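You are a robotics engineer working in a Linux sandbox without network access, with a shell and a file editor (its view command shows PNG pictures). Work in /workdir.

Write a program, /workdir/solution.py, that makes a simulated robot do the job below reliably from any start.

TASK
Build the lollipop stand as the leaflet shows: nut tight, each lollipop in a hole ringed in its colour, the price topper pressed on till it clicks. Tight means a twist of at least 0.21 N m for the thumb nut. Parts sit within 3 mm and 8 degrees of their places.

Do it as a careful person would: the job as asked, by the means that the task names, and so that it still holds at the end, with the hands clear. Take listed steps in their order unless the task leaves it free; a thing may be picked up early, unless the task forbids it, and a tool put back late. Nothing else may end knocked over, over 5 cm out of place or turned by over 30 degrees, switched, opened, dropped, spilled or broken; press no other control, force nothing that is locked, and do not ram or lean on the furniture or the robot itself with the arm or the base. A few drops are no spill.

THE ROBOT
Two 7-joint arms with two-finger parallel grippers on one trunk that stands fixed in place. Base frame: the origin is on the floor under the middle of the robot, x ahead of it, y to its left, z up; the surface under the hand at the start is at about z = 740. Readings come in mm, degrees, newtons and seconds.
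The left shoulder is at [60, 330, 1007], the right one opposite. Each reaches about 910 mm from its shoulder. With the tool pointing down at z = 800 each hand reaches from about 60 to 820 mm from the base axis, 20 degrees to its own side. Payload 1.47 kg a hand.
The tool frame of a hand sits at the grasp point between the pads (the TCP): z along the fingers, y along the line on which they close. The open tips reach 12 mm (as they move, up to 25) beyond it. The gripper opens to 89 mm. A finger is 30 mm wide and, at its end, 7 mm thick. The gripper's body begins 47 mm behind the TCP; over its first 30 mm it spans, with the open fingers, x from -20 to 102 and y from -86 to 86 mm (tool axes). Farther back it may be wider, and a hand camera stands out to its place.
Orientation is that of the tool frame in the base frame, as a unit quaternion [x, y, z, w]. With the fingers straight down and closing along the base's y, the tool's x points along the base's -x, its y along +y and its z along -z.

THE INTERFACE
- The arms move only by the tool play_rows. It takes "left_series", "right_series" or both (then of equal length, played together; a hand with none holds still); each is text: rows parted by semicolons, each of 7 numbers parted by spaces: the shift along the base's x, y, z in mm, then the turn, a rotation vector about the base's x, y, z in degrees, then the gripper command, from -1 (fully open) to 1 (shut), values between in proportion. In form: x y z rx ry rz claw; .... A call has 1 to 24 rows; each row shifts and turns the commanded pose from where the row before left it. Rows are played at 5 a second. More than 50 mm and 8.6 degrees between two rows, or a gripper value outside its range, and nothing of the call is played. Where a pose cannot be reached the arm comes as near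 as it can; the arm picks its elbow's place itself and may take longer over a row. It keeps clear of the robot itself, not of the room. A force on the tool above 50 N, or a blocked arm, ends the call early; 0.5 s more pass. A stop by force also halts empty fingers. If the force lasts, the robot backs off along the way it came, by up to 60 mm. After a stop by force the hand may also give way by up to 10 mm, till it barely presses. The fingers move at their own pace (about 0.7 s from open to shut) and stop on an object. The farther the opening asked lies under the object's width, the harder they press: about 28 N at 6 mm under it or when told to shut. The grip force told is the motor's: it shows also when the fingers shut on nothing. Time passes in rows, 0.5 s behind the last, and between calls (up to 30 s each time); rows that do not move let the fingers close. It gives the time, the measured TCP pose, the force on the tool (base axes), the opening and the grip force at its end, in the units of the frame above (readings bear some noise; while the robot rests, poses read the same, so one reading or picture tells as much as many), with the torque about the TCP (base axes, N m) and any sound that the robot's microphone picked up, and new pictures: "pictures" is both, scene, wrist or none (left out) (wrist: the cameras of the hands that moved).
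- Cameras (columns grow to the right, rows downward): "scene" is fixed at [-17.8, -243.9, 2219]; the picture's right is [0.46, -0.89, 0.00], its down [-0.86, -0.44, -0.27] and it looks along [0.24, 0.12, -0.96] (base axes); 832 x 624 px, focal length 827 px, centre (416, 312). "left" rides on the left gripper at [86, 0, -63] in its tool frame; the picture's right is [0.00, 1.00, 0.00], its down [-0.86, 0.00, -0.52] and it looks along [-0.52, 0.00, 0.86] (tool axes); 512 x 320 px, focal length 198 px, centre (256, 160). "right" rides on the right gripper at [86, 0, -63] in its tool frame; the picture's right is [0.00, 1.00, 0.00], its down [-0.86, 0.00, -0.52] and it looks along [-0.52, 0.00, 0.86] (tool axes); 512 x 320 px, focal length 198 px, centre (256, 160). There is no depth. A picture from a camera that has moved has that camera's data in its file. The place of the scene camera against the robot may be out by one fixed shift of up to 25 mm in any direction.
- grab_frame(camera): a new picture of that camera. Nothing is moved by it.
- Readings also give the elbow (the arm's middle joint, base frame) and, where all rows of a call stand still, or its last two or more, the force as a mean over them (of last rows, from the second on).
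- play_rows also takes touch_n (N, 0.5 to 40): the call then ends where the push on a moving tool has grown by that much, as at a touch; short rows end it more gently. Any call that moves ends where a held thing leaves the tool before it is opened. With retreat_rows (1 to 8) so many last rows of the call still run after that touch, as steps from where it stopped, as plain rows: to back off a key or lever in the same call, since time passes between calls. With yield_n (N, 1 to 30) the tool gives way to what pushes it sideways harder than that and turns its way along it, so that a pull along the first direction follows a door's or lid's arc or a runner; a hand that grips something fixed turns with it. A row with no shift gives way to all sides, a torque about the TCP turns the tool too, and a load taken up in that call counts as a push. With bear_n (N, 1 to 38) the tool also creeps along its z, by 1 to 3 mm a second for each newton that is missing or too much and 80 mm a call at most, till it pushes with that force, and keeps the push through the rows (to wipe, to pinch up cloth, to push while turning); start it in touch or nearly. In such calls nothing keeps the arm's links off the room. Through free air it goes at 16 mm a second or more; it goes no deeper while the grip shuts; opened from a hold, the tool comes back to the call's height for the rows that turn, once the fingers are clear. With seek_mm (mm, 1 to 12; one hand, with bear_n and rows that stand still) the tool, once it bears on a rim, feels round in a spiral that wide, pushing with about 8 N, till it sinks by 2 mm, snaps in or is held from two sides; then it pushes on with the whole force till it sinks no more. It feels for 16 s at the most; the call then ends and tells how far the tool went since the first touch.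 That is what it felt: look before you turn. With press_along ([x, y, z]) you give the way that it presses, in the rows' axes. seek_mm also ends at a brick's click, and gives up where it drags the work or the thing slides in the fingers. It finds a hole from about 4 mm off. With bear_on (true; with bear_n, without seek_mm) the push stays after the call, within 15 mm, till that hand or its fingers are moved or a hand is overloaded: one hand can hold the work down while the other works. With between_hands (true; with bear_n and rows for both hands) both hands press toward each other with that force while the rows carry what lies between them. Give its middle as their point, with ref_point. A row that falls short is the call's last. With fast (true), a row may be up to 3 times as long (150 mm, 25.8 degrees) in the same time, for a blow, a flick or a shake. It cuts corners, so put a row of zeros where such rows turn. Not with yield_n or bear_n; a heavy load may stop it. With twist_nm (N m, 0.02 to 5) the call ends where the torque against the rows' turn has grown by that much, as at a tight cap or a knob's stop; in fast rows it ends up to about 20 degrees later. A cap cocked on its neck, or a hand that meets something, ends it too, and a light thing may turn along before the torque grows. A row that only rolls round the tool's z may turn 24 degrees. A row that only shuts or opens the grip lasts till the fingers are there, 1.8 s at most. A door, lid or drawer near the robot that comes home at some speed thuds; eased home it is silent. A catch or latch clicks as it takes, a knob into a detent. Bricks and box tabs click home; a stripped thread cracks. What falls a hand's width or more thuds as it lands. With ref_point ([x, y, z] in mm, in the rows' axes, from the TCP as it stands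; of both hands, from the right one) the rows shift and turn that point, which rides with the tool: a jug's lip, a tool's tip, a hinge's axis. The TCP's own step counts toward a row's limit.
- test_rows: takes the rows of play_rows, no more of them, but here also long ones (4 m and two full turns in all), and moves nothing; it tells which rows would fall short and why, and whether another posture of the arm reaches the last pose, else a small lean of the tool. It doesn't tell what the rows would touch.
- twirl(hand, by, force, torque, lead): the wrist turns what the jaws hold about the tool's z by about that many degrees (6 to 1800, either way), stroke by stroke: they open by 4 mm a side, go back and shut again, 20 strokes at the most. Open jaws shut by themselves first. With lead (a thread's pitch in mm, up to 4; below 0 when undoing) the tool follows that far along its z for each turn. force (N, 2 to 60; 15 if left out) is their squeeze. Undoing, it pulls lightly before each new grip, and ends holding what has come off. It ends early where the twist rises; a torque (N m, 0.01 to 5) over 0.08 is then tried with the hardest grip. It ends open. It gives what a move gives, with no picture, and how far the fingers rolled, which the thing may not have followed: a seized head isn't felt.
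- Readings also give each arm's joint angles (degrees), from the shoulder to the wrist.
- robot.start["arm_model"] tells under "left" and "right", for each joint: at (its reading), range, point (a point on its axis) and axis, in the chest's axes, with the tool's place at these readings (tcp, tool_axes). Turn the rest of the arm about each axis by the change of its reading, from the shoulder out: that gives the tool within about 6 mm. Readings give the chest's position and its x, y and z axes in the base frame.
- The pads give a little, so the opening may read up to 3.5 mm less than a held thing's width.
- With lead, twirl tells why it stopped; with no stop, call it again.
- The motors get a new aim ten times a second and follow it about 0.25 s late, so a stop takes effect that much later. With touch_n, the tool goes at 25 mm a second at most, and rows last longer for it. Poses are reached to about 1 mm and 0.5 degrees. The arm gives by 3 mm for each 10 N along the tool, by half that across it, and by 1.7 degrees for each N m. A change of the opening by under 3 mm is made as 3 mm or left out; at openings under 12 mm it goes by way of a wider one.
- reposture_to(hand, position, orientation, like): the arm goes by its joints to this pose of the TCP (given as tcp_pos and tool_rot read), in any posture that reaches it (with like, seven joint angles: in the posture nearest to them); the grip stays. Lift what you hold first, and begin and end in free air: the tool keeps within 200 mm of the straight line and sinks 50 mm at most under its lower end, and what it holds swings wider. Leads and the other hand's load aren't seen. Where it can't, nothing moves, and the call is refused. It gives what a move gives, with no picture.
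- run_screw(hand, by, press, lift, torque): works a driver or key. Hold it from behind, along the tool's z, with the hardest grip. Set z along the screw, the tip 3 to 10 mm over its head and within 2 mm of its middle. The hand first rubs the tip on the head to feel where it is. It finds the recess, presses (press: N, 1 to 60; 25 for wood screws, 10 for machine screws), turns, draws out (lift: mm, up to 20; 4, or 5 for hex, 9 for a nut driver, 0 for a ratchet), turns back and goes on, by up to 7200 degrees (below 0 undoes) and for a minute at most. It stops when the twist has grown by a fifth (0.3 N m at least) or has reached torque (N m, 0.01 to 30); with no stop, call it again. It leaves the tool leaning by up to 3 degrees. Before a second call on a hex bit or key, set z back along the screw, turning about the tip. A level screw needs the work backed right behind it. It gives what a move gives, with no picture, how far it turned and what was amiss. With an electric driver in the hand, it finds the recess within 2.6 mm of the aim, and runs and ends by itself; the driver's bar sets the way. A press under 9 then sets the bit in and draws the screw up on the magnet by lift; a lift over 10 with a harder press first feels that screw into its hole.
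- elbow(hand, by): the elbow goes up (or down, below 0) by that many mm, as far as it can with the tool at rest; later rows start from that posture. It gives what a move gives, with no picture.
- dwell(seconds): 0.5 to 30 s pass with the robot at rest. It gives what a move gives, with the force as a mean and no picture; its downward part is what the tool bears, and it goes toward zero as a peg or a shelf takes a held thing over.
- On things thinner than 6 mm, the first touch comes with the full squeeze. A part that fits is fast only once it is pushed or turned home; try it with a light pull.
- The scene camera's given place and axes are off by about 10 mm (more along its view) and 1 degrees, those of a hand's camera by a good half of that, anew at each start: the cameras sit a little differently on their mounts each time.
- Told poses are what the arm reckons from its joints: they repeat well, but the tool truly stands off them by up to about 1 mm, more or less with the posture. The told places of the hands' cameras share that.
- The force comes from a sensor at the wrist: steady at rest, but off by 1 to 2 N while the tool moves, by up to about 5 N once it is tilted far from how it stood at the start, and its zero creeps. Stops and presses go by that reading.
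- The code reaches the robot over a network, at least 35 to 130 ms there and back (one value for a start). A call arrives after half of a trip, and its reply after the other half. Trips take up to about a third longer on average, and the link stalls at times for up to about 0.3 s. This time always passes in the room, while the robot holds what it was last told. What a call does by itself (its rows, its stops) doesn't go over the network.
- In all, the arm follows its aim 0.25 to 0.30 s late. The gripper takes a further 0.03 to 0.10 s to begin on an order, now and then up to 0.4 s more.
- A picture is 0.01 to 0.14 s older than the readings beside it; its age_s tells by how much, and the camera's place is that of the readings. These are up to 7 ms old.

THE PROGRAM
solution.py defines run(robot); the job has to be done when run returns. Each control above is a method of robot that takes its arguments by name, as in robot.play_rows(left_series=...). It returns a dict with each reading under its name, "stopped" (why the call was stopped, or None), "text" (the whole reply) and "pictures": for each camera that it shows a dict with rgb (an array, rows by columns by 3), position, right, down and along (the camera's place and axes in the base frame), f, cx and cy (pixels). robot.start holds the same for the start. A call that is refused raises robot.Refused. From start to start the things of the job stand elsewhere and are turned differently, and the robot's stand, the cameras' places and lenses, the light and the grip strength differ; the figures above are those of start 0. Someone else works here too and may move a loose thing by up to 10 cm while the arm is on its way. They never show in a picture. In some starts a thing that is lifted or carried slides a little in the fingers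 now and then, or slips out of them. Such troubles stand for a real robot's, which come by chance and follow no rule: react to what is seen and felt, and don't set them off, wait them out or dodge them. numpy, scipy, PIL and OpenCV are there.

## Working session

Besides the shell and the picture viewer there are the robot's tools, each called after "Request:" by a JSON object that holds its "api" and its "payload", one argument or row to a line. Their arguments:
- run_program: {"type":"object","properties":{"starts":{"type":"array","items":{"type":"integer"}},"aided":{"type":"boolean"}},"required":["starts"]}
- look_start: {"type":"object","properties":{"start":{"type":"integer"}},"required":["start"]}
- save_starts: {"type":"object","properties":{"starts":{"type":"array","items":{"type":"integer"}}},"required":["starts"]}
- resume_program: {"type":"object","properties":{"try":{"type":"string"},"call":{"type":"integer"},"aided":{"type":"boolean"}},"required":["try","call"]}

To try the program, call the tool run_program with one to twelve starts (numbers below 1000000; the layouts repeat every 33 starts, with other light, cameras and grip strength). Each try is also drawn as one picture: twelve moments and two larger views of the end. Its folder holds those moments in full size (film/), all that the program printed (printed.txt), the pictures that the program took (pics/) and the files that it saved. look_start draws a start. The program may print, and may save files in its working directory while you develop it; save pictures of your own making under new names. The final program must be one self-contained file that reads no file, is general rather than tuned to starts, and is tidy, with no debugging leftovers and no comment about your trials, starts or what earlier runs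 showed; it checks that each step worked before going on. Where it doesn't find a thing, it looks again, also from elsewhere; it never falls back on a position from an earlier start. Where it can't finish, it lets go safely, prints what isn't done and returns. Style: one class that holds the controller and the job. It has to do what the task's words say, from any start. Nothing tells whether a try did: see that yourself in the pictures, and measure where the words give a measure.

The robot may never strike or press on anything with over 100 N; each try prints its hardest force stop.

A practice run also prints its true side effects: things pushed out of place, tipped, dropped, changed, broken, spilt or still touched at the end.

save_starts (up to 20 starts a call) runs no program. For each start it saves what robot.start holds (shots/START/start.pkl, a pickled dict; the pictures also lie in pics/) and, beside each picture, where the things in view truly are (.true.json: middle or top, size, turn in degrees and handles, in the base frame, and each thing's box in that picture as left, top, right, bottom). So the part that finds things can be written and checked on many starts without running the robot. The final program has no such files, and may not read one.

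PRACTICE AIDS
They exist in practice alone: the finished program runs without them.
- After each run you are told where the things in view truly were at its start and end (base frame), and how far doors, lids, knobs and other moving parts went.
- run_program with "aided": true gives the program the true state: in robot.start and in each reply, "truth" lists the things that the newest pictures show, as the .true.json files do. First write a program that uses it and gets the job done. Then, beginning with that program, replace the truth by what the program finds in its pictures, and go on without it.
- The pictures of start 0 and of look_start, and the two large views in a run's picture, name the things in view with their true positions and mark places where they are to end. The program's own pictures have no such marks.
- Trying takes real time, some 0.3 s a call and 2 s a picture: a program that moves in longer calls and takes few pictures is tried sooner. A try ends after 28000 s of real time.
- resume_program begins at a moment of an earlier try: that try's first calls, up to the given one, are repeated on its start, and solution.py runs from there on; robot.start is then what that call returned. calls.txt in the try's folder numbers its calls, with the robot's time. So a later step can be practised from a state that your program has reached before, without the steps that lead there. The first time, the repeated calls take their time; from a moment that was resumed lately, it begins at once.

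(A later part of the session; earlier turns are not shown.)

Request:
{"api": "run_program", "payload": {
  "starts": [135,136,147,149,161,164,132,133,134,151,152,155]
}}

```text
start 135: the program ran to its end; ended at 1254 s after 694 calls; force stops 0; side effects: none; picture: runs/048_start135/film.png
truly, at the start (base frame, mm): stand foot middle [597.0, -23.0, 828.0], turned 89.0 degrees; large tier middle [618.0, 186.0, 761.0], turned -83.0 degrees; small tier middle [431.0, 391.0, 759.0], turned 176.0 degrees; spacer middle [879.0, 308.0, 751.0], turned -37.0 degrees; spacer middle [666.0, 442.0, 751.0], turned -44.0 degrees; collar middle [397.0, -40.0, 744.0], turned 13.0 degrees; red lollipop middle [492.0, -227.0, 748.0], turned 12.0 degrees; red lollipop middle [776.0, -330.0, 748.0], turned 148.0 degrees; red lollipop middle [636.0, -481.0, 748.0], turned 34.0 degrees; red lollipop middle [409.0, -339.0, 768.0], turned -156.0 degrees; green lollipop middle [720.0, -273.0, 748.0], turned -69.0 degrees; green lollipop middle [481.0, -309.0, 748.0], turned -95.0 degrees; green lollipop middle [366.0, -489.0, 748.0], turned 168.0 degrees; green lollipop middle [553.0, -157.0, 748.0], turned 88.0 degrees; yellow lollipop middle [471.0, -507.0, 748.0], turned -121.0 degrees; yellow lollipop middle [724.0, -232.0, 748.0], turned -100.0 degrees
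truly, at the end (base frame, mm): large tier middle [597.0, -23.0, 799.0], turned -92.0 degrees; small tier middle [597.0, -23.0, 861.0], turned 179.0 degrees; collar middle [597.0, -24.0, 884.0], turned 12.0 degrees; red lollipop middle [674.0, -22.0, 829.0], turned 87.0 degrees; red lollipop middle [597.0, 60.0, 829.0], turned 163.0 degrees; red lollipop middle [596.0, -99.0, 829.0], turned -1.0 degrees; red lollipop middle [520.0, -20.0, 829.0], turned -65.0 degrees; green lollipop middle [653.0, 30.0, 829.0], turned 139.0 degrees; green lollipop middle [650.0, -79.0, 829.0], turned 45.0 degrees; green lollipop middle [541.0, -75.0, 829.0], turned -43.0 degrees; green lollipop middle [543.0, 32.0, 829.0], turned -153.0 degrees; yellow lollipop middle [569.0, -50.0, 893.0], turned -39.0 degrees; yellow lollipop middle [626.0, -50.0, 893.0], turned 2.0 degrees; yellow lollipop middle [569.0, 10.0, 893.0], turned -28.0 degrees; yellow lollipop middle [626.0, 8.0, 893.0], turned 18.0 degrees; thumb nut middle [597.0, -23.0, 896.0], turned -134.0 degrees
The stand is built.
calls 694 t 1253.5 cpu 77 stack 8 planted 12 tight True

start 136: the program ran to its end; ended at 1883 s after 875 calls; force stops 1, the hardest at 50 N; side effects: lolly cherry on the floor; picture: runs/048_start136/film.png
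truly, at the start (base frame, mm): stand foot middle [509.0, -61.0, 828.0], turned 180.0 degrees; large tier middle [629.0, 220.0, 761.0], turned 11.0 degrees; small tier middle [427.0, 266.0, 759.0], turned -106.0 degrees; spacer middle [594.0, 374.0, 751.0], turned -12.0 degrees; spacer middle [819.0, 317.0, 751.0], turned 117.0 degrees; collar middle [438.0, 47.0, 744.0], turned -5.0 degrees; red lollipop middle [698.0, -263.0, 748.0], turned -168.0 degrees; red lollipop middle [314.0, -377.0, 741.0], turned 169.0 degrees; red lollipop middle [701.0, -454.0, 748.0], turned 127.0 degrees; red lollipop middle [759.0, -404.0, 748.0], turned 35.0 degrees; green lollipop middle [498.0, -501.0, 748.0], turned 103.0 degrees; green lollipop middle [369.0, -220.0, 748.0], turned 129.0 degrees; green lollipop middle [405.0, -455.0, 748.0], turned -91.0 degrees; green lollipop middle [340.0, -415.0, 747.0], turned 135.0 degrees; yellow lollipop middle [498.0, -230.0, 748.0], turned 28.0 degrees; yellow lollipop middle [476.0, -302.0, 748.0], turned -107.0 degrees
truly, at the end (base frame, mm): stand foot middle [509.0, -61.0, 828.0], turned 180.0 degrees; large tier middle [508.0, -60.0, 799.0], turned -2.0 degrees; small tier middle [509.0, -60.0, 861.0], turned -92.0 degrees; collar middle [508.0, -60.0, 884.0], turned -5.0 degrees; red lollipop middle [505.0, -137.0, 829.0], turned -3.0 degrees; red lollipop middle [508.0, 17.0, 829.0], turned 165.0 degrees; red lollipop middle [585.0, -62.0, 829.0], turned 90.0 degrees; green lollipop middle [498.0, -501.0, 748.0], turned 103.0 degrees; green lollipop middle [369.0, -220.0, 748.0], turned 129.0 degrees; green lollipop middle [405.0, -455.0, 748.0], turned -91.0 degrees; green lollipop middle [340.0, -415.0, 747.0], turned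 135.0 degrees; yellow lollipop middle [498.0, -230.0, 748.0], turned 28.0 degrees; yellow lollipop middle [476.0, -302.0, 748.0], turned -107.0 degrees; yellow lollipop middle [790.0, -285.0, 748.0], turned 120.0 degrees; yellow lollipop middle [615.0, -459.0, 748.0], turned -92.0 degrees; thumb nut middle [509.0, -61.0, 896.0], turned -6.0 degrees
[71 pick] Setback: the fingers did not close on the large tier.
[287 pick] Setback: the fingers did not close on the red.
[306 pick] Setback: the fingers did not close on the red.
[326 pick] Setback: the fingers did not close on the red.
[424 plant] Setback: no red is to be seen.
[491 plant] Setback: no red is to be seen.
[552 plant] Setback: no red is to be seen.
[615 plant] Setback: no red is to be seen.
[677 plant] Setback: no red is to be seen.
[743 plant] Setback: no red is to be seen.
[806 plant] Setback: no red is to be seen.
[873 plant] Setback: no red is to be seen.
Stopping: no red is to be seen.
Not done: stand 1 red lollipop(s); stand 4 green lollipop(s); stand 4 yellow lollipop(s); press the topper on.
calls 875 t 1882.8 cpu 180 stack 7 planted 3 tight True

start 147: the program ran to its end; ended at 1390 s after 711 calls; force stops 0; side effects: none; picture: runs/048_start147/film.png
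truly, at the start (base frame, mm): stand foot middle [497.0, -27.0, 828.0], turned -64.0 degrees; large tier middle [592.0, 197.0, 761.0], turned 97.0 degrees; small tier middle [644.0, 424.0, 759.0], turned 173.0 degrees; spacer middle [813.0, 365.0, 751.0], turned 134.0 degrees; spacer middle [387.0, 347.0, 751.0], turned -98.0 degrees; collar middle [365.0, 82.0, 744.0], turned -118.0 degrees; red lollipop middle [571.0, -449.0, 748.0], turned 49.0 degrees; red lollipop middle [391.0, -403.0, 748.0], turned -77.0 degrees; red lollipop middle [753.0, -237.0, 748.0], turned -108.0 degrees; red lollipop middle [657.0, -246.0, 748.0], turned -71.0 degrees; green lollipop middle [498.0, -425.0, 748.0], turned 28.0 degrees; green lollipop middle [702.0, -205.0, 748.0], turned -96.0 degrees; green lollipop middle [448.0, -471.0, 748.0], turned 152.0 degrees; green lollipop middle [438.0, -176.0, 748.0], turned 81.0 degrees; yellow lollipop middle [678.0, -64.0, 748.0], turned -112.0 degrees; yellow lollipop middle [510.0, -239.0, 748.0], turned 41.0 degrees
truly, at the end (base frame, mm): stand foot middle [497.0, -27.0, 828.0], turned -64.0 degrees; large tier middle [497.0, -27.0, 799.0], turned 116.0 degrees; small tier middle [498.0, -28.0, 861.0], turned -154.0 degrees; collar middle [497.0, -28.0, 884.0], turned -118.0 degrees; red lollipop middle [565.0, 9.0, 829.0], turned 120.0 degrees; red lollipop middle [462.0, 43.0, 829.0], turned -148.0 degrees; red lollipop middle [531.0, -96.0, 829.0], turned 29.0 degrees; red lollipop middle [428.0, -61.0, 829.0], turned -60.0 degrees; green lollipop middle [523.0, 47.0, 829.0], turned 150.0 degrees; green lollipop middle [473.0, -100.0, 829.0], turned -16.0 degrees; green lollipop middle [569.0, -54.0, 829.0], turned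 71.0 degrees; green lollipop middle [421.0, -2.0, 829.0], turned -117.0 degrees; yellow lollipop middle [486.0, -65.0, 893.0], turned -43.0 degrees; yellow lollipop middle [461.0, -11.0, 893.0], turned -41.0 degrees; yellow lollipop middle [537.0, -38.0, 893.0], turned -32.0 degrees; yellow lollipop middle [509.0, 13.0, 893.0], turned 145.0 degrees
The stand is built.
calls 711 t 1390.0 cpu 76 stack 8 planted 12 tight True

start 149: the program ran to its end; ended at 1306 s after 699 calls; force stops 0; side effects: none; picture: runs/048_start149/film.png
truly, at the start (base frame, mm): stand foot middle [431.0, 121.0, 828.0], turned -86.0 degrees; large tier middle [624.0, 253.0, 761.0], turned -93.0 degrees; small tier middle [608.0, 471.0, 759.0], turned -78.0 degrees; spacer middle [785.0, 430.0, 751.0], turned 137.0 degrees; spacer middle [418.0, 456.0, 751.0], turned 78.0 degrees; collar middle [371.0, 295.0, 744.0], turned 81.0 degrees; red lollipop middle [372.0, -22.0, 748.0], turned -135.0 degrees; red lollipop middle [561.0, 7.0, 748.0], turned 3.0 degrees; red lollipop middle [564.0, -406.0, 748.0], turned 69.0 degrees; red lollipop middle [696.0, -24.0, 748.0], turned 32.0 degrees; green lollipop middle [678.0, -208.0, 748.0], turned -168.0 degrees; green lollipop middle [453.0, -392.0, 748.0], turned 59.0 degrees; green lollipop middle [504.0, -176.0, 748.0], turned -127.0 degrees; green lollipop middle [716.0, 4.0, 748.0], turned -162.0 degrees; yellow lollipop middle [672.0, -93.0, 748.0], turned 39.0 degrees; yellow lollipop middle [382.0, -370.0, 748.0], turned 44.0 degrees
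truly, at the end (base frame, mm): stand foot middle [431.0, 121.0, 828.0], turned -86.0 degrees; large tier middle [431.0, 121.0, 799.0], turned -87.0 degrees; small tier middle [431.0, 122.0, 861.0], turned -86.0 degrees; collar middle [432.0, 121.0, 884.0], turned 81.0 degrees; red lollipop middle [427.0, 198.0, 829.0], turned -178.0 degrees; red lollipop middle [435.0, 45.0, 829.0], turned 3.0 degrees; red lollipop middle [355.0, 117.0, 829.0], turned -89.0 degrees; red lollipop middle [508.0, 126.0, 829.0], turned 93.0 degrees; green lollipop middle [380.0, 64.0, 829.0], turned -45.0 degrees; green lollipop middle [373.0, 174.0, 829.0], turned -155.0 degrees; green lollipop middle [489.0, 70.0, 829.0], turned 31.0 degrees; green lollipop middle [482.0, 179.0, 829.0], turned 157.0 degrees; yellow lollipop middle [398.0, 148.0, 893.0], turned 135.0 degrees; yellow lollipop middle [461.0, 95.0, 893.0], turned 36.0 degrees; yellow lollipop middle [402.0, 92.0, 893.0], turned 66.0 degrees; yellow lollipop middle [456.0, 155.0, 893.0], turned 41.0 degrees
[50 pick] Setback: the fingers did not close on the large tier.
The stand is built.
calls 699 t 1306.1 cpu 81 stack 8 planted 12 tight True

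start 161: the program ran to its end; ended at 1306 s after 702 calls; force stops 0; side effects: none; picture: runs/048_start161/film.png
truly, at the start (base frame, mm): stand foot middle [521.0, 117.0, 828.0], turned -81.0 degrees; large tier middle [708.0, 526.0, 761.0], turned -173.0 degrees; small tier middle [483.0, 425.0, 759.0], turned 20.0 degrees; spacer middle [566.0, 580.0, 751.0], turned 7.0 degrees; spacer middle [509.0, 271.0, 751.0], turned 171.0 degrees; collar middle [806.0, 314.0, 744.0], turned 105.0 degrees; red lollipop middle [636.0, -289.0, 767.0], turned 2.0 degrees; red lollipop middle [625.0, -418.0, 748.0], turned 89.0 degrees; red lollipop middle [757.0, -389.0, 748.0], turned -125.0 degrees; red lollipop middle [536.0, -62.0, 748.0], turned -140.0 degrees; green lollipop middle [724.0, -431.0, 748.0], turned -47.0 degrees; green lollipop middle [744.0, -93.0, 748.0], turned -14.0 degrees; green lollipop middle [645.0, -50.0, 748.0], turned 2.0 degrees; green lollipop middle [585.0, -259.0, 748.0], turned 72.0 degrees; yellow lollipop middle [748.0, -312.0, 748.0], turned 139.0 degrees; yellow lollipop middle [462.0, -54.0, 748.0], turned 92.0 degrees
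truly, at the end (base frame, mm): stand foot middle [477.0, 183.0, 828.0], turned -104.0 degrees; large tier middle [477.0, 183.0, 799.0], turned 166.0 degrees; small tier middle [478.0, 183.0, 861.0], turned -14.0 degrees; collar middle [478.0, 182.0, 884.0], turned 101.0 degrees; red lollipop middle [495.0, 258.0, 829.0], turned 164.0 degrees; red lollipop middle [457.0, 109.0, 829.0], turned -22.0 degrees; red lollipop middle [552.0, 164.0, 829.0], turned 90.0 degrees; green lollipop middle [517.0, 117.0, 829.0], turned 30.0 degrees; green lollipop middle [436.0, 248.0, 829.0], turned 148.0 degrees; green lollipop middle [547.0, 221.0, 829.0], turned 119.0 degrees; green lollipop middle [411.0, 144.0, 829.0], turned -44.0 degrees; yellow lollipop middle [513.0, 207.0, 893.0], turned 6.0 degrees; yellow lollipop middle [497.0, 149.0, 893.0], turned 47.0 degrees; yellow lollipop middle [460.0, 218.0, 893.0], turned -117.0 degrees; thumb nut middle [477.0, 183.0, 896.0], turned 47.0 degrees; price topper middle [477.0, 183.0, 957.0], turned -105.0 degrees
[237 pick] Setback: the fingers met something on their way to the red.
[431 hand_over] Setback: the green has slipped out of the right hand.
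[453 pick] Setback: the green has slipped out of the left hand.
The stand is built.
calls 702 t 1305.8 cpu 78 stack 8 planted 12 tight True

start 164: the program ran to its end; ended at 1383 s after 735 calls; force stops 0; side effects: none; picture: runs/048_start164/film.png
truly, at the start (base frame, mm): stand foot middle [598.0, 192.0, 828.0], turned 86.0 degrees; large tier middle [650.0, 502.0, 761.0], turned -170.0 degrees; small tier middle [447.0, 713.0, 759.0], turned 151.0 degrees; spacer middle [491.0, 343.0, 751.0], turned 60.0 degrees; spacer middle [470.0, 247.0, 751.0], turned -172.0 degrees; collar middle [407.0, 373.0, 744.0], turned -84.0 degrees; red lollipop middle [457.0, -78.0, 748.0], turned -144.0 degrees; red lollipop middle [490.0, -275.0, 748.0], turned 63.0 degrees; red lollipop middle [793.0, -100.0, 748.0], turned -66.0 degrees; red lollipop middle [619.0, -137.0, 768.0], turned -163.0 degrees; green lollipop middle [416.0, 77.0, 748.0], turned -176.0 degrees; green lollipop middle [772.0, -162.0, 748.0], turned 62.0 degrees; green lollipop middle [710.0, -292.0, 748.0], turned 16.0 degrees; green lollipop middle [536.0, 51.0, 748.0], turned -127.0 degrees; yellow lollipop middle [370.0, 65.0, 748.0], turned -97.0 degrees; yellow lollipop middle [715.0, -245.0, 748.0], turned 91.0 degrees
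truly, at the end (base frame, mm): large tier middle [598.0, 192.0, 799.0], turned 175.0 degrees; small tier middle [598.0, 192.0, 861.0], turned 174.0 degrees; collar middle [598.0, 192.0, 884.0], turned -85.0 degrees; red lollipop middle [676.0, 188.0, 829.0], turned 76.0 degrees; red lollipop middle [602.0, 269.0, 829.0], turned 153.0 degrees; red lollipop middle [515.0, 199.0, 829.0], turned 128.0 degrees; red lollipop middle [594.0, 116.0, 829.0], turned -8.0 degrees; green lollipop middle [547.0, 250.0, 829.0], turned -137.0 degrees; green lollipop middle [653.0, 131.0, 829.0], turned 15.0 degrees; green lollipop middle [664.0, 243.0, 829.0], turned 121.0 degrees; green lollipop middle [538.0, 144.0, 829.0], turned 7.0 degrees; yellow lollipop middle [573.0, 229.0, 893.0], turned -16.0 degrees; yellow lollipop middle [631.0, 223.0, 893.0], turned 33.0 degrees; yellow lollipop middle [566.0, 170.0, 893.0], turned 18.0 degrees; yellow lollipop middle [625.0, 164.0, 893.0], turned -39.0 degrees; thumb nut middle [598.0, 192.0, 896.0], turned 87.0 degrees
[368 pick] Setback: the green has slipped out of the right hand.
[477 hand_over] Setback: the yellow has slipped out of the right hand.
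The stand is built.
calls 735 t 1383.0 cpu 73 stack 8 planted 12 tight True

start 132: the program ran to its end; ended at 1314 s after 699 calls; force stops 0; side effects: none; picture: runs/048_start132/film.png
truly, at the start (base frame, mm): stand foot middle [470.0, -52.0, 828.0], turned 165.0 degrees; large tier middle [512.0, 197.0, 761.0], turned -73.0 degrees; small tier middle [522.0, 471.0, 759.0], turned 68.0 degrees; spacer middle [688.0, 376.0, 751.0], turned 69.0 degrees; spacer middle [437.0, 363.0, 751.0], turned -77.0 degrees; collar middle [356.0, 278.0, 744.0], turned 1.0 degrees; red lollipop middle [489.0, -458.0, 748.0], turned -156.0 degrees; red lollipop middle [361.0, -241.0, 748.0], turned 159.0 degrees; red lollipop middle [599.0, -170.0, 748.0], turned -14.0 degrees; red lollipop middle [735.0, -308.0, 748.0], turned -131.0 degrees; green lollipop middle [461.0, -234.0, 748.0], turned -168.0 degrees; green lollipop middle [537.0, -255.0, 748.0], turned -101.0 degrees; green lollipop middle [317.0, -412.0, 751.0], turned 23.0 degrees; green lollipop middle [623.0, 4.0, 748.0], turned 178.0 degrees; yellow lollipop middle [325.0, -32.0, 748.0], turned -126.0 degrees; yellow lollipop middle [583.0, -423.0, 748.0], turned -104.0 degrees
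truly, at the end (base frame, mm): stand foot middle [470.0, -52.0, 828.0], turned 165.0 degrees; large tier middle [469.0, -52.0, 799.0], turned -105.0 degrees; small tier middle [470.0, -52.0, 861.0], turned 74.0 degrees; collar middle [469.0, -51.0, 884.0], turned 0.0 degrees; red lollipop middle [395.0, -30.0, 829.0], turned -83.0 degrees; red lollipop middle [489.0, 22.0, 829.0], turned 165.0 degrees; red lollipop middle [543.0, -72.0, 829.0], turned 75.0 degrees; red lollipop middle [448.0, -125.0, 829.0], turned -16.0 degrees; green lollipop middle [430.0, 15.0, 829.0], turned -130.0 degrees; green lollipop middle [536.0, -14.0, 829.0], turned 120.0 degrees; green lollipop middle [402.0, -93.0, 829.0], turned -56.0 degrees; green lollipop middle [507.0, -119.0, 829.0], turned 9.0 degrees; yellow lollipop middle [434.0, -68.0, 893.0], turned -140.0 degrees; yellow lollipop middle [491.0, -84.0, 893.0], turned -45.0 degrees; yellow lollipop middle [450.0, -11.0, 893.0], turned -43.0 degrees; yellow lollipop middle [506.0, -28.0, 893.0], turned 11.0 degrees
The stand is built.
calls 699 t 1313.7 cpu 80 stack 8 planted 12 tight True

start 133: the program ran to its end; ended at 1258 s after 665 calls; force stops 0; side effects: none; picture: runs/048_start133/film.png
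truly, at the start (base frame, mm): stand foot middle [470.0, 50.0, 828.0], turned -90.0 degrees; large tier middle [445.0, 305.0, 761.0], turned -91.0 degrees; small tier middle [411.0, 514.0, 759.0], turned -110.0 degrees; spacer middle [610.0, 329.0, 751.0], turned -5.0 degrees; spacer middle [610.0, 67.0, 751.0], turned -63.0 degrees; collar middle [539.0, 441.0, 744.0], turned 34.0 degrees; red lollipop middle [294.0, -199.0, 748.0], turned -110.0 degrees; red lollipop middle [629.0, -197.0, 748.0], turned 101.0 degrees; red lollipop middle [391.0, -223.0, 748.0], turned -126.0 degrees; red lollipop middle [583.0, -103.0, 748.0], turned -51.0 degrees; green lollipop middle [303.0, -252.0, 748.0], turned 108.0 degrees; green lollipop middle [455.0, -100.0, 748.0], turned -157.0 degrees; green lollipop middle [428.0, -388.0, 769.0], turned -17.0 degrees; green lollipop middle [334.0, -140.0, 748.0], turned -111.0 degrees; yellow lollipop middle [599.0, -460.0, 748.0], turned -46.0 degrees; yellow lollipop middle [615.0, -272.0, 748.0], turned 69.0 degrees
truly, at the end (base frame, mm): stand foot middle [470.0, 50.0, 828.0], turned -90.0 degrees; large tier middle [470.0, 50.0, 799.0], turned -91.0 degrees; small tier middle [470.0, 50.0, 861.0], turned -91.0 degrees; collar middle [470.0, 50.0, 884.0], turned 34.0 degrees; red lollipop middle [392.0, 48.0, 829.0], turned -101.0 degrees; red lollipop middle [551.0, 51.0, 829.0], turned 90.0 degrees; red lollipop middle [474.0, 127.0, 829.0], turned 167.0 degrees; red lollipop middle [469.0, -27.0, 829.0], turned -3.0 degrees; green lollipop middle [415.0, -4.0, 829.0], turned -45.0 degrees; green lollipop middle [415.0, 105.0, 829.0], turned -136.0 degrees; green lollipop middle [525.0, 107.0, 829.0], turned -12.0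 degrees; green lollipop middle [529.0, -9.0, 829.0], turned 55.0 degrees; yellow lollipop middle [502.0, 22.0, 893.0], turned -46.0 degrees; yellow lollipop middle [443.0, 82.0, 893.0], turned -27.0 degrees; yellow lollipop middle [500.0, 79.0, 893.0], turned 30.0 degrees; yellow lollipop middle [445.0, 21.0, 893.0], turned -44.0 degrees
The stand is built.
calls 665 t 1257.9 cpu 65 stack 8 planted 12 tight True

start 134: the program ran to its end; ended at 1266 s after 703 calls; force stops 1, the hardest at 50 N; side effects: none; picture: runs/048_start134/film.png
truly, at the start (base frame, mm): stand foot middle [579.0, 56.0, 828.0], turned 82.0 degrees; large tier middle [460.0, 265.0, 761.0], turned -105.0 degrees; small tier middle [404.0, 490.0, 759.0], turned 167.0 degrees; spacer middle [614.0, 250.0, 751.0], turned -72.0 degrees; spacer middle [665.0, 358.0, 751.0], turned -113.0 degrees; collar middle [373.0, -1.0, 744.0], turned 86.0 degrees; red lollipop middle [547.0, -50.0, 748.0], turned -58.0 degrees; red lollipop middle [460.0, -419.0, 748.0], turned 68.0 degrees; red lollipop middle [435.0, -257.0, 748.0], turned 105.0 degrees; red lollipop middle [634.0, -176.0, 748.0], turned -100.0 degrees; green lollipop middle [550.0, -245.0, 748.0], turned 119.0 degrees; green lollipop middle [692.0, -133.0, 748.0], turned -179.0 degrees; green lollipop middle [350.0, -259.0, 748.0], turned -121.0 degrees; green lollipop middle [717.0, -353.0, 748.0], turned 117.0 degrees; yellow lollipop middle [646.0, -421.0, 748.0], turned 141.0 degrees; yellow lollipop middle [435.0, -80.0, 748.0], turned 163.0 degrees
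truly, at the end (base frame, mm): large tier middle [579.0, 56.0, 799.0], turned -98.0 degrees; small tier middle [579.0, 56.0, 861.0], turned 172.0 degrees; collar middle [580.0, 56.0, 884.0], turned 86.0 degrees; red lollipop middle [593.0, 132.0, 829.0], turned 153.0 degrees; red lollipop middle [503.0, 70.0, 829.0], turned -105.0 degrees; red lollipop middle [657.0, 46.0, 829.0], turned 64.0 degrees; red lollipop middle [571.0, -20.0, 829.0], turned -13.0 degrees; green lollipop middle [644.0, 102.0, 829.0], turned 119.0 degrees; green lollipop middle [624.0, -9.0, 829.0], turned 20.0 degrees; green lollipop middle [533.0, 118.0, 829.0], turned -143.0 degrees; green lollipop middle [517.0, 11.0, 829.0], turned -46.0 degrees; yellow lollipop middle [547.0, 35.0, 893.0], turned -16.0 degrees; yellow lollipop middle [550.0, 89.0, 893.0], turned 92.0 degrees; yellow lollipop middle [610.0, 83.0, 893.0], turned 63.0 degrees; yellow lollipop middle [601.0, 22.0, 893.0], turned -49.0 degrees; thumb nut middle [579.0, 56.0, 896.0], turned -116.0 degrees
[563 pick] Setback: the yellow has slipped out of the right hand.
The stand is built.
calls 703 t 1266.3 cpu 77 stack 8 planted 12 tight True

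start 151: the program ran to its end; ended at 1269 s after 678 calls; force stops 0; side effects: none; picture: runs/048_start151/film.png
truly, at the start (base frame, mm): stand foot middle [499.0, 187.0, 828.0], turned -97.0 degrees; large tier middle [583.0, 396.0, 761.0], turned 97.0 degrees; small tier middle [450.0, 707.0, 759.0], turned -176.0 degrees; spacer middle [672.0, 533.0, 751.0], turned 81.0 degrees; spacer middle [428.0, 561.0, 751.0], turned 27.0 degrees; collar middle [405.0, 411.0, 744.0], turned 0.0 degrees; red lollipop middle [447.0, -78.0, 748.0], turned 176.0 degrees; red lollipop middle [445.0, 105.0, 748.0], turned 26.0 degrees; red lollipop middle [641.0, -91.0, 748.0], turned -88.0 degrees; red lollipop middle [551.0, -261.0, 748.0], turned -69.0 degrees; green lollipop middle [331.0, -172.0, 748.0], turned -10.0 degrees; green lollipop middle [697.0, -233.0, 748.0], turned 140.0 degrees; green lollipop middle [629.0, 111.0, 748.0], turned 88.0 degrees; green lollipop middle [340.0, -74.0, 748.0], turned 159.0 degrees; yellow lollipop middle [385.0, 15.0, 748.0], turned 5.0 degrees; yellow lollipop middle [288.0, -13.0, 748.0], turned 29.0 degrees
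truly, at the end (base frame, mm): large tier middle [587.0, 217.0, 799.0], turned 81.0 degrees; small tier middle [587.0, 217.0, 861.0], turned 172.0 degrees; collar middle [587.0, 217.0, 884.0], turned 0.0 degrees; red lollipop middle [599.0, 293.0, 829.0], turned 169.0 degrees; red lollipop middle [663.0, 205.0, 829.0], turned 77.0 degrees; red lollipop middle [575.0, 141.0, 829.0], turned -51.0 degrees; red lollipop middle [507.0, 232.0, 829.0], turned 54.0 degrees; green lollipop middle [541.0, 279.0, 829.0], turned -149.0 degrees; green lollipop middle [523.0, 174.0, 829.0], turned -56.0 degrees; green lollipop middle [649.0, 262.0, 829.0], turned 121.0 degrees; green lollipop middle [632.0, 155.0, 829.0], turned 32.0 degrees; yellow lollipop middle [621.0, 246.0, 893.0], turned 1.0 degrees; yellow lollipop middle [563.0, 255.0, 893.0], turned -14.0 degrees; yellow lollipop middle [612.0, 182.0, 893.0], turned 132.0 degrees; yellow lollipop middle [555.0, 195.0, 893.0], turned -9.0 degrees; thumb nut middle [587.0, 217.0, 896.0], turned 25.0 degrees
The stand is built.
calls 678 t 1268.9 cpu 66 stack 8 planted 12 tight True

start 152: the program ran to its end; ended at 1346 s after 714 calls; force stops 0; side effects: none; picture: runs/048_start152/film.png
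truly, at the start (base frame, mm): stand foot middle [408.0, -49.0, 828.0], turned 179.0 degrees; large tier middle [525.0, 236.0, 761.0], turned -92.0 degrees; small tier middle [418.0, 531.0, 759.0], turned 170.0 degrees; spacer middle [671.0, 369.0, 751.0], turned -169.0 degrees; spacer middle [676.0, 246.0, 751.0], turned -29.0 degrees; collar middle [300.0, 146.0, 744.0], turned 107.0 degrees; red lollipop middle [390.0, -202.0, 748.0], turned -144.0 degrees; red lollipop middle [246.0, -501.0, 748.0], turned -172.0 degrees; red lollipop middle [705.0, -440.0, 748.0], turned -12.0 degrees; red lollipop middle [308.0, -522.0, 748.0], turned 169.0 degrees; green lollipop middle [357.0, -264.0, 748.0], turned 69.0 degrees; green lollipop middle [557.0, -252.0, 748.0], turned 163.0 degrees; green lollipop middle [678.0, -309.0, 748.0], turned 119.0 degrees; green lollipop middle [319.0, -222.0, 748.0], turned 157.0 degrees; yellow lollipop middle [572.0, -352.0, 748.0], turned -92.0 degrees; yellow lollipop middle [289.0, -152.0, 748.0], turned 164.0 degrees
truly, at the end (base frame, mm): stand foot middle [408.0, -49.0, 828.0], turned 178.0 degrees; large tier middle [408.0, -50.0, 799.0], turned -92.0 degrees; small tier middle [408.0, -49.0, 861.0], turned 174.0 degrees; collar middle [408.0, -49.0, 884.0], turned 105.0 degrees; red lollipop middle [411.0, 27.0, 829.0], turned -173.0 degrees; red lollipop middle [485.0, -50.0, 829.0], turned 90.0 degrees; red lollipop middle [331.0, -43.0, 829.0], turned -74.0 degrees; red lollipop middle [408.0, -127.0, 829.0], turned 3.0 degrees; green lollipop middle [354.0, 5.0, 829.0], turned -140.0 degrees; green lollipop middle [353.0, -104.0, 829.0], turned -44.0 degrees; green lollipop middle [462.0, 4.0, 829.0], turned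 133.0 degrees; green lollipop middle [460.0, -106.0, 829.0], turned 43.0 degrees; yellow lollipop middle [440.0, -20.0, 893.0], turned -51.0 degrees; yellow lollipop middle [432.0, -79.0, 893.0], turned 37.0 degrees; yellow lollipop middle [377.0, -17.0, 893.0], turned 93.0 degrees; yellow lollipop middle [375.0, -72.0, 893.0], turned -129.0 degrees
[479 plant] Setback: the yellow has slipped out of the left hand.
The stand is built.
calls 714 t 1345.9 cpu 80 stack 8 planted 12 tight True

start 155: the program ran to its end; ended at 1195 s after 643 calls; force stops 0; side effects: none; picture: runs/048_start155/film.png
truly, at the start (base frame, mm): stand foot middle [437.0, 184.0, 828.0], turned -9.0 degrees; large tier middle [577.0, 389.0, 761.0], turned -91.0 degrees; small tier middle [432.0, 626.0, 759.0], turned 108.0 degrees; spacer middle [356.0, 417.0, 751.0], turned -173.0 degrees; spacer middle [702.0, 294.0, 751.0], turned 88.0 degrees; collar middle [651.0, 536.0, 744.0], turned -159.0 degrees; red lollipop middle [309.0, -276.0, 748.0], turned 45.0 degrees; red lollipop middle [393.0, 50.0, 748.0], turned 68.0 degrees; red lollipop middle [652.0, 24.0, 748.0], turned -149.0 degrees; red lollipop middle [594.0, -154.0, 748.0], turned -108.0 degrees; green lollipop middle [433.0, -338.0, 748.0], turned 29.0 degrees; green lollipop middle [421.0, -7.0, 748.0], turned -49.0 degrees; green lollipop middle [732.0, -110.0, 748.0], turned -124.0 degrees; green lollipop middle [465.0, 38.0, 748.0], turned 62.0 degrees; yellow lollipop middle [594.0, 0.0, 748.0], turned -130.0 degrees; yellow lollipop middle [592.0, -331.0, 748.0], turned 142.0 degrees
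truly, at the end (base frame, mm): stand foot middle [386.0, 235.0, 828.0], turned -10.0 degrees; large tier middle [386.0, 235.0, 799.0], turned -100.0 degrees; small tier middle [387.0, 235.0, 861.0], turned 80.0 degrees; collar middle [386.0, 235.0, 884.0], turned -159.0 degrees; red lollipop middle [467.0, 219.0, 829.0], turned 71.0 degrees; red lollipop middle [372.0, 155.0, 829.0], turned -13.0 degrees; red lollipop middle [399.0, 313.0, 829.0], turned 164.0 degrees; red lollipop middle [310.0, 248.0, 829.0], turned -119.0 degrees; green lollipop middle [340.0, 297.0, 829.0], turned -136.0 degrees; green lollipop middle [449.0, 279.0, 829.0], turned 119.0 degrees; green lollipop middle [321.0, 190.0, 829.0], turned -47.0 degrees; green lollipop middle [430.0, 172.0, 829.0], turned 31.0 degrees; yellow lollipop middle [349.0, 213.0, 893.0], turned 54.0 degrees; yellow lollipop middle [360.0, 267.0, 893.0], turned 119.0 degrees; yellow lollipop middle [411.0, 205.0, 893.0], turned -26.0 degrees; yellow lollipop middle [421.0, 263.0, 893.0], turned 2.0 degrees
The stand is built.
calls 643 t 1194.7 cpu 57 stack 8 planted 12 tight True
```

```bash
cd /workdir && grep -n "^#" runs/048_start136/log.txt | sed -n 1,200p | awk -F'@' '$2>=262 && $2<=345' | cut -c1-260; ./lg 048_start136 278 290 | cut -c1-260; cat tmp/sh.py
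```

```text
369:# plant red @278
370:## pick red[ 344.2 -360.4  752.5] az-153 el-7 s0.67 grasp(right [ 306.2 -379.7  766.5] lean[0. 0. 0.] yaw-153 o26 w4.0 c2.3) @278
379:# free_hands @287
384:# survey @292
407:# plant red @298
408:## pick red[ 335.5 -351.6  752.5] az-129 el-7 s0.77 grasp(right [ 309.8 -385.7  768.6] lean[4.9 6.2 0. ] yaw52 o26 w4.0 c2.5) @298
416:# free_hands @306
421:# survey @311
444:# plant red @317
445:## pick red[ 335.6 -351.4  752.5] az-130 el-7 s0.75 grasp(right [ 309.4 -385.   768.6] lean[5.  6.1 0. ] yaw-129 o26 w4.0 c4.2) @317
454:# free_hands @326
460:# survey @332
 278 632.0 r4 [pic] l [589.5,-61.4,926.5] g38.0 F[0.1,0.3,0.1] 
# plant red @278
## pick red[ 344.2 -360.4 752.5] az-153 el-7 s0.67 grasp(right [ 306.2 -379.7 766.5] lean[0. 0. 0.] yaw-153 o26 w4.0 c2.3) @278
 280 637.1 r16 l [307.3,563.1,1040.2] g38.0 F[0.0,-0.1,0.2] 
 281 638.5 elbow r0 by=300 l [307.4,562.6,1039.3] g38.0 F[0.5,0.1,0.2] left hand out of reach, approached as far as the arm can: row 1
 283 641.1 r9 [pic] r [307.1,-382.8,842.8] g43.9 F[0.2,-0.4,0.9] 
 284 642.2 r1 r [307.1,-382.8,842.8] g26.1 F[0.0,0.0,0.6] 
 285 643.1 r1 r [307.3,-383.5,800.4] g26.1 F[-0.3,-0.3,0.0] 
 286 645.2 r7 touch_n=5 r [306.5,-381.5,768.1] g26.1 F[0.0,0.1,0.6] 
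 287 646.3 r1 r [306.3,-381.4,768.4] g0.0 F[-0.2,-0.1,0.7] stops so far: 1, the hardest at 50 N | stopped in row 1 (right hand): the force on the tool passed its limit at 50 N (the readings 
!! SETBACK the fingers did not close on the red
# free_hands @287
 288 647.4 r1 l [307.2,562.7,1039.6] g50.2 F[0.3,0.0,0.1] stops so far: 1, the hardest at 50 N
 289 648.5 r1 r [306.4,-381.5,768.5] g14.9 F[0.0,0.0,0.5] stops so far: 1, the hardest at 50 N
 290 650.1 r5 r [306.3,-381.5,850.3] g14.9 F[0.2,-0.4,0.6] stops so far: 1, the hardest at 50 N
import sys,cv2,numpy as np,glob
run=sys.argv[1]; ims=[]
for n in sys.argv[2:]:
    f=glob.glob('/workdir/runs/%s/pics/%s_%s*.png'%(run,n[:-1],n[-1]))[0]
    im=cv2.imread(f); cv2.putText(im,n,(5,20),0,.7,(0,0,255),2); ims.append(im)
while len(ims)%3: ims.append(ims[0]*0)
cv2.imwrite('/workdir/tmp/a.png',np.vstack([np.hstack(ims[i:i+3]) for i in range(0,len(ims),3)]))
```

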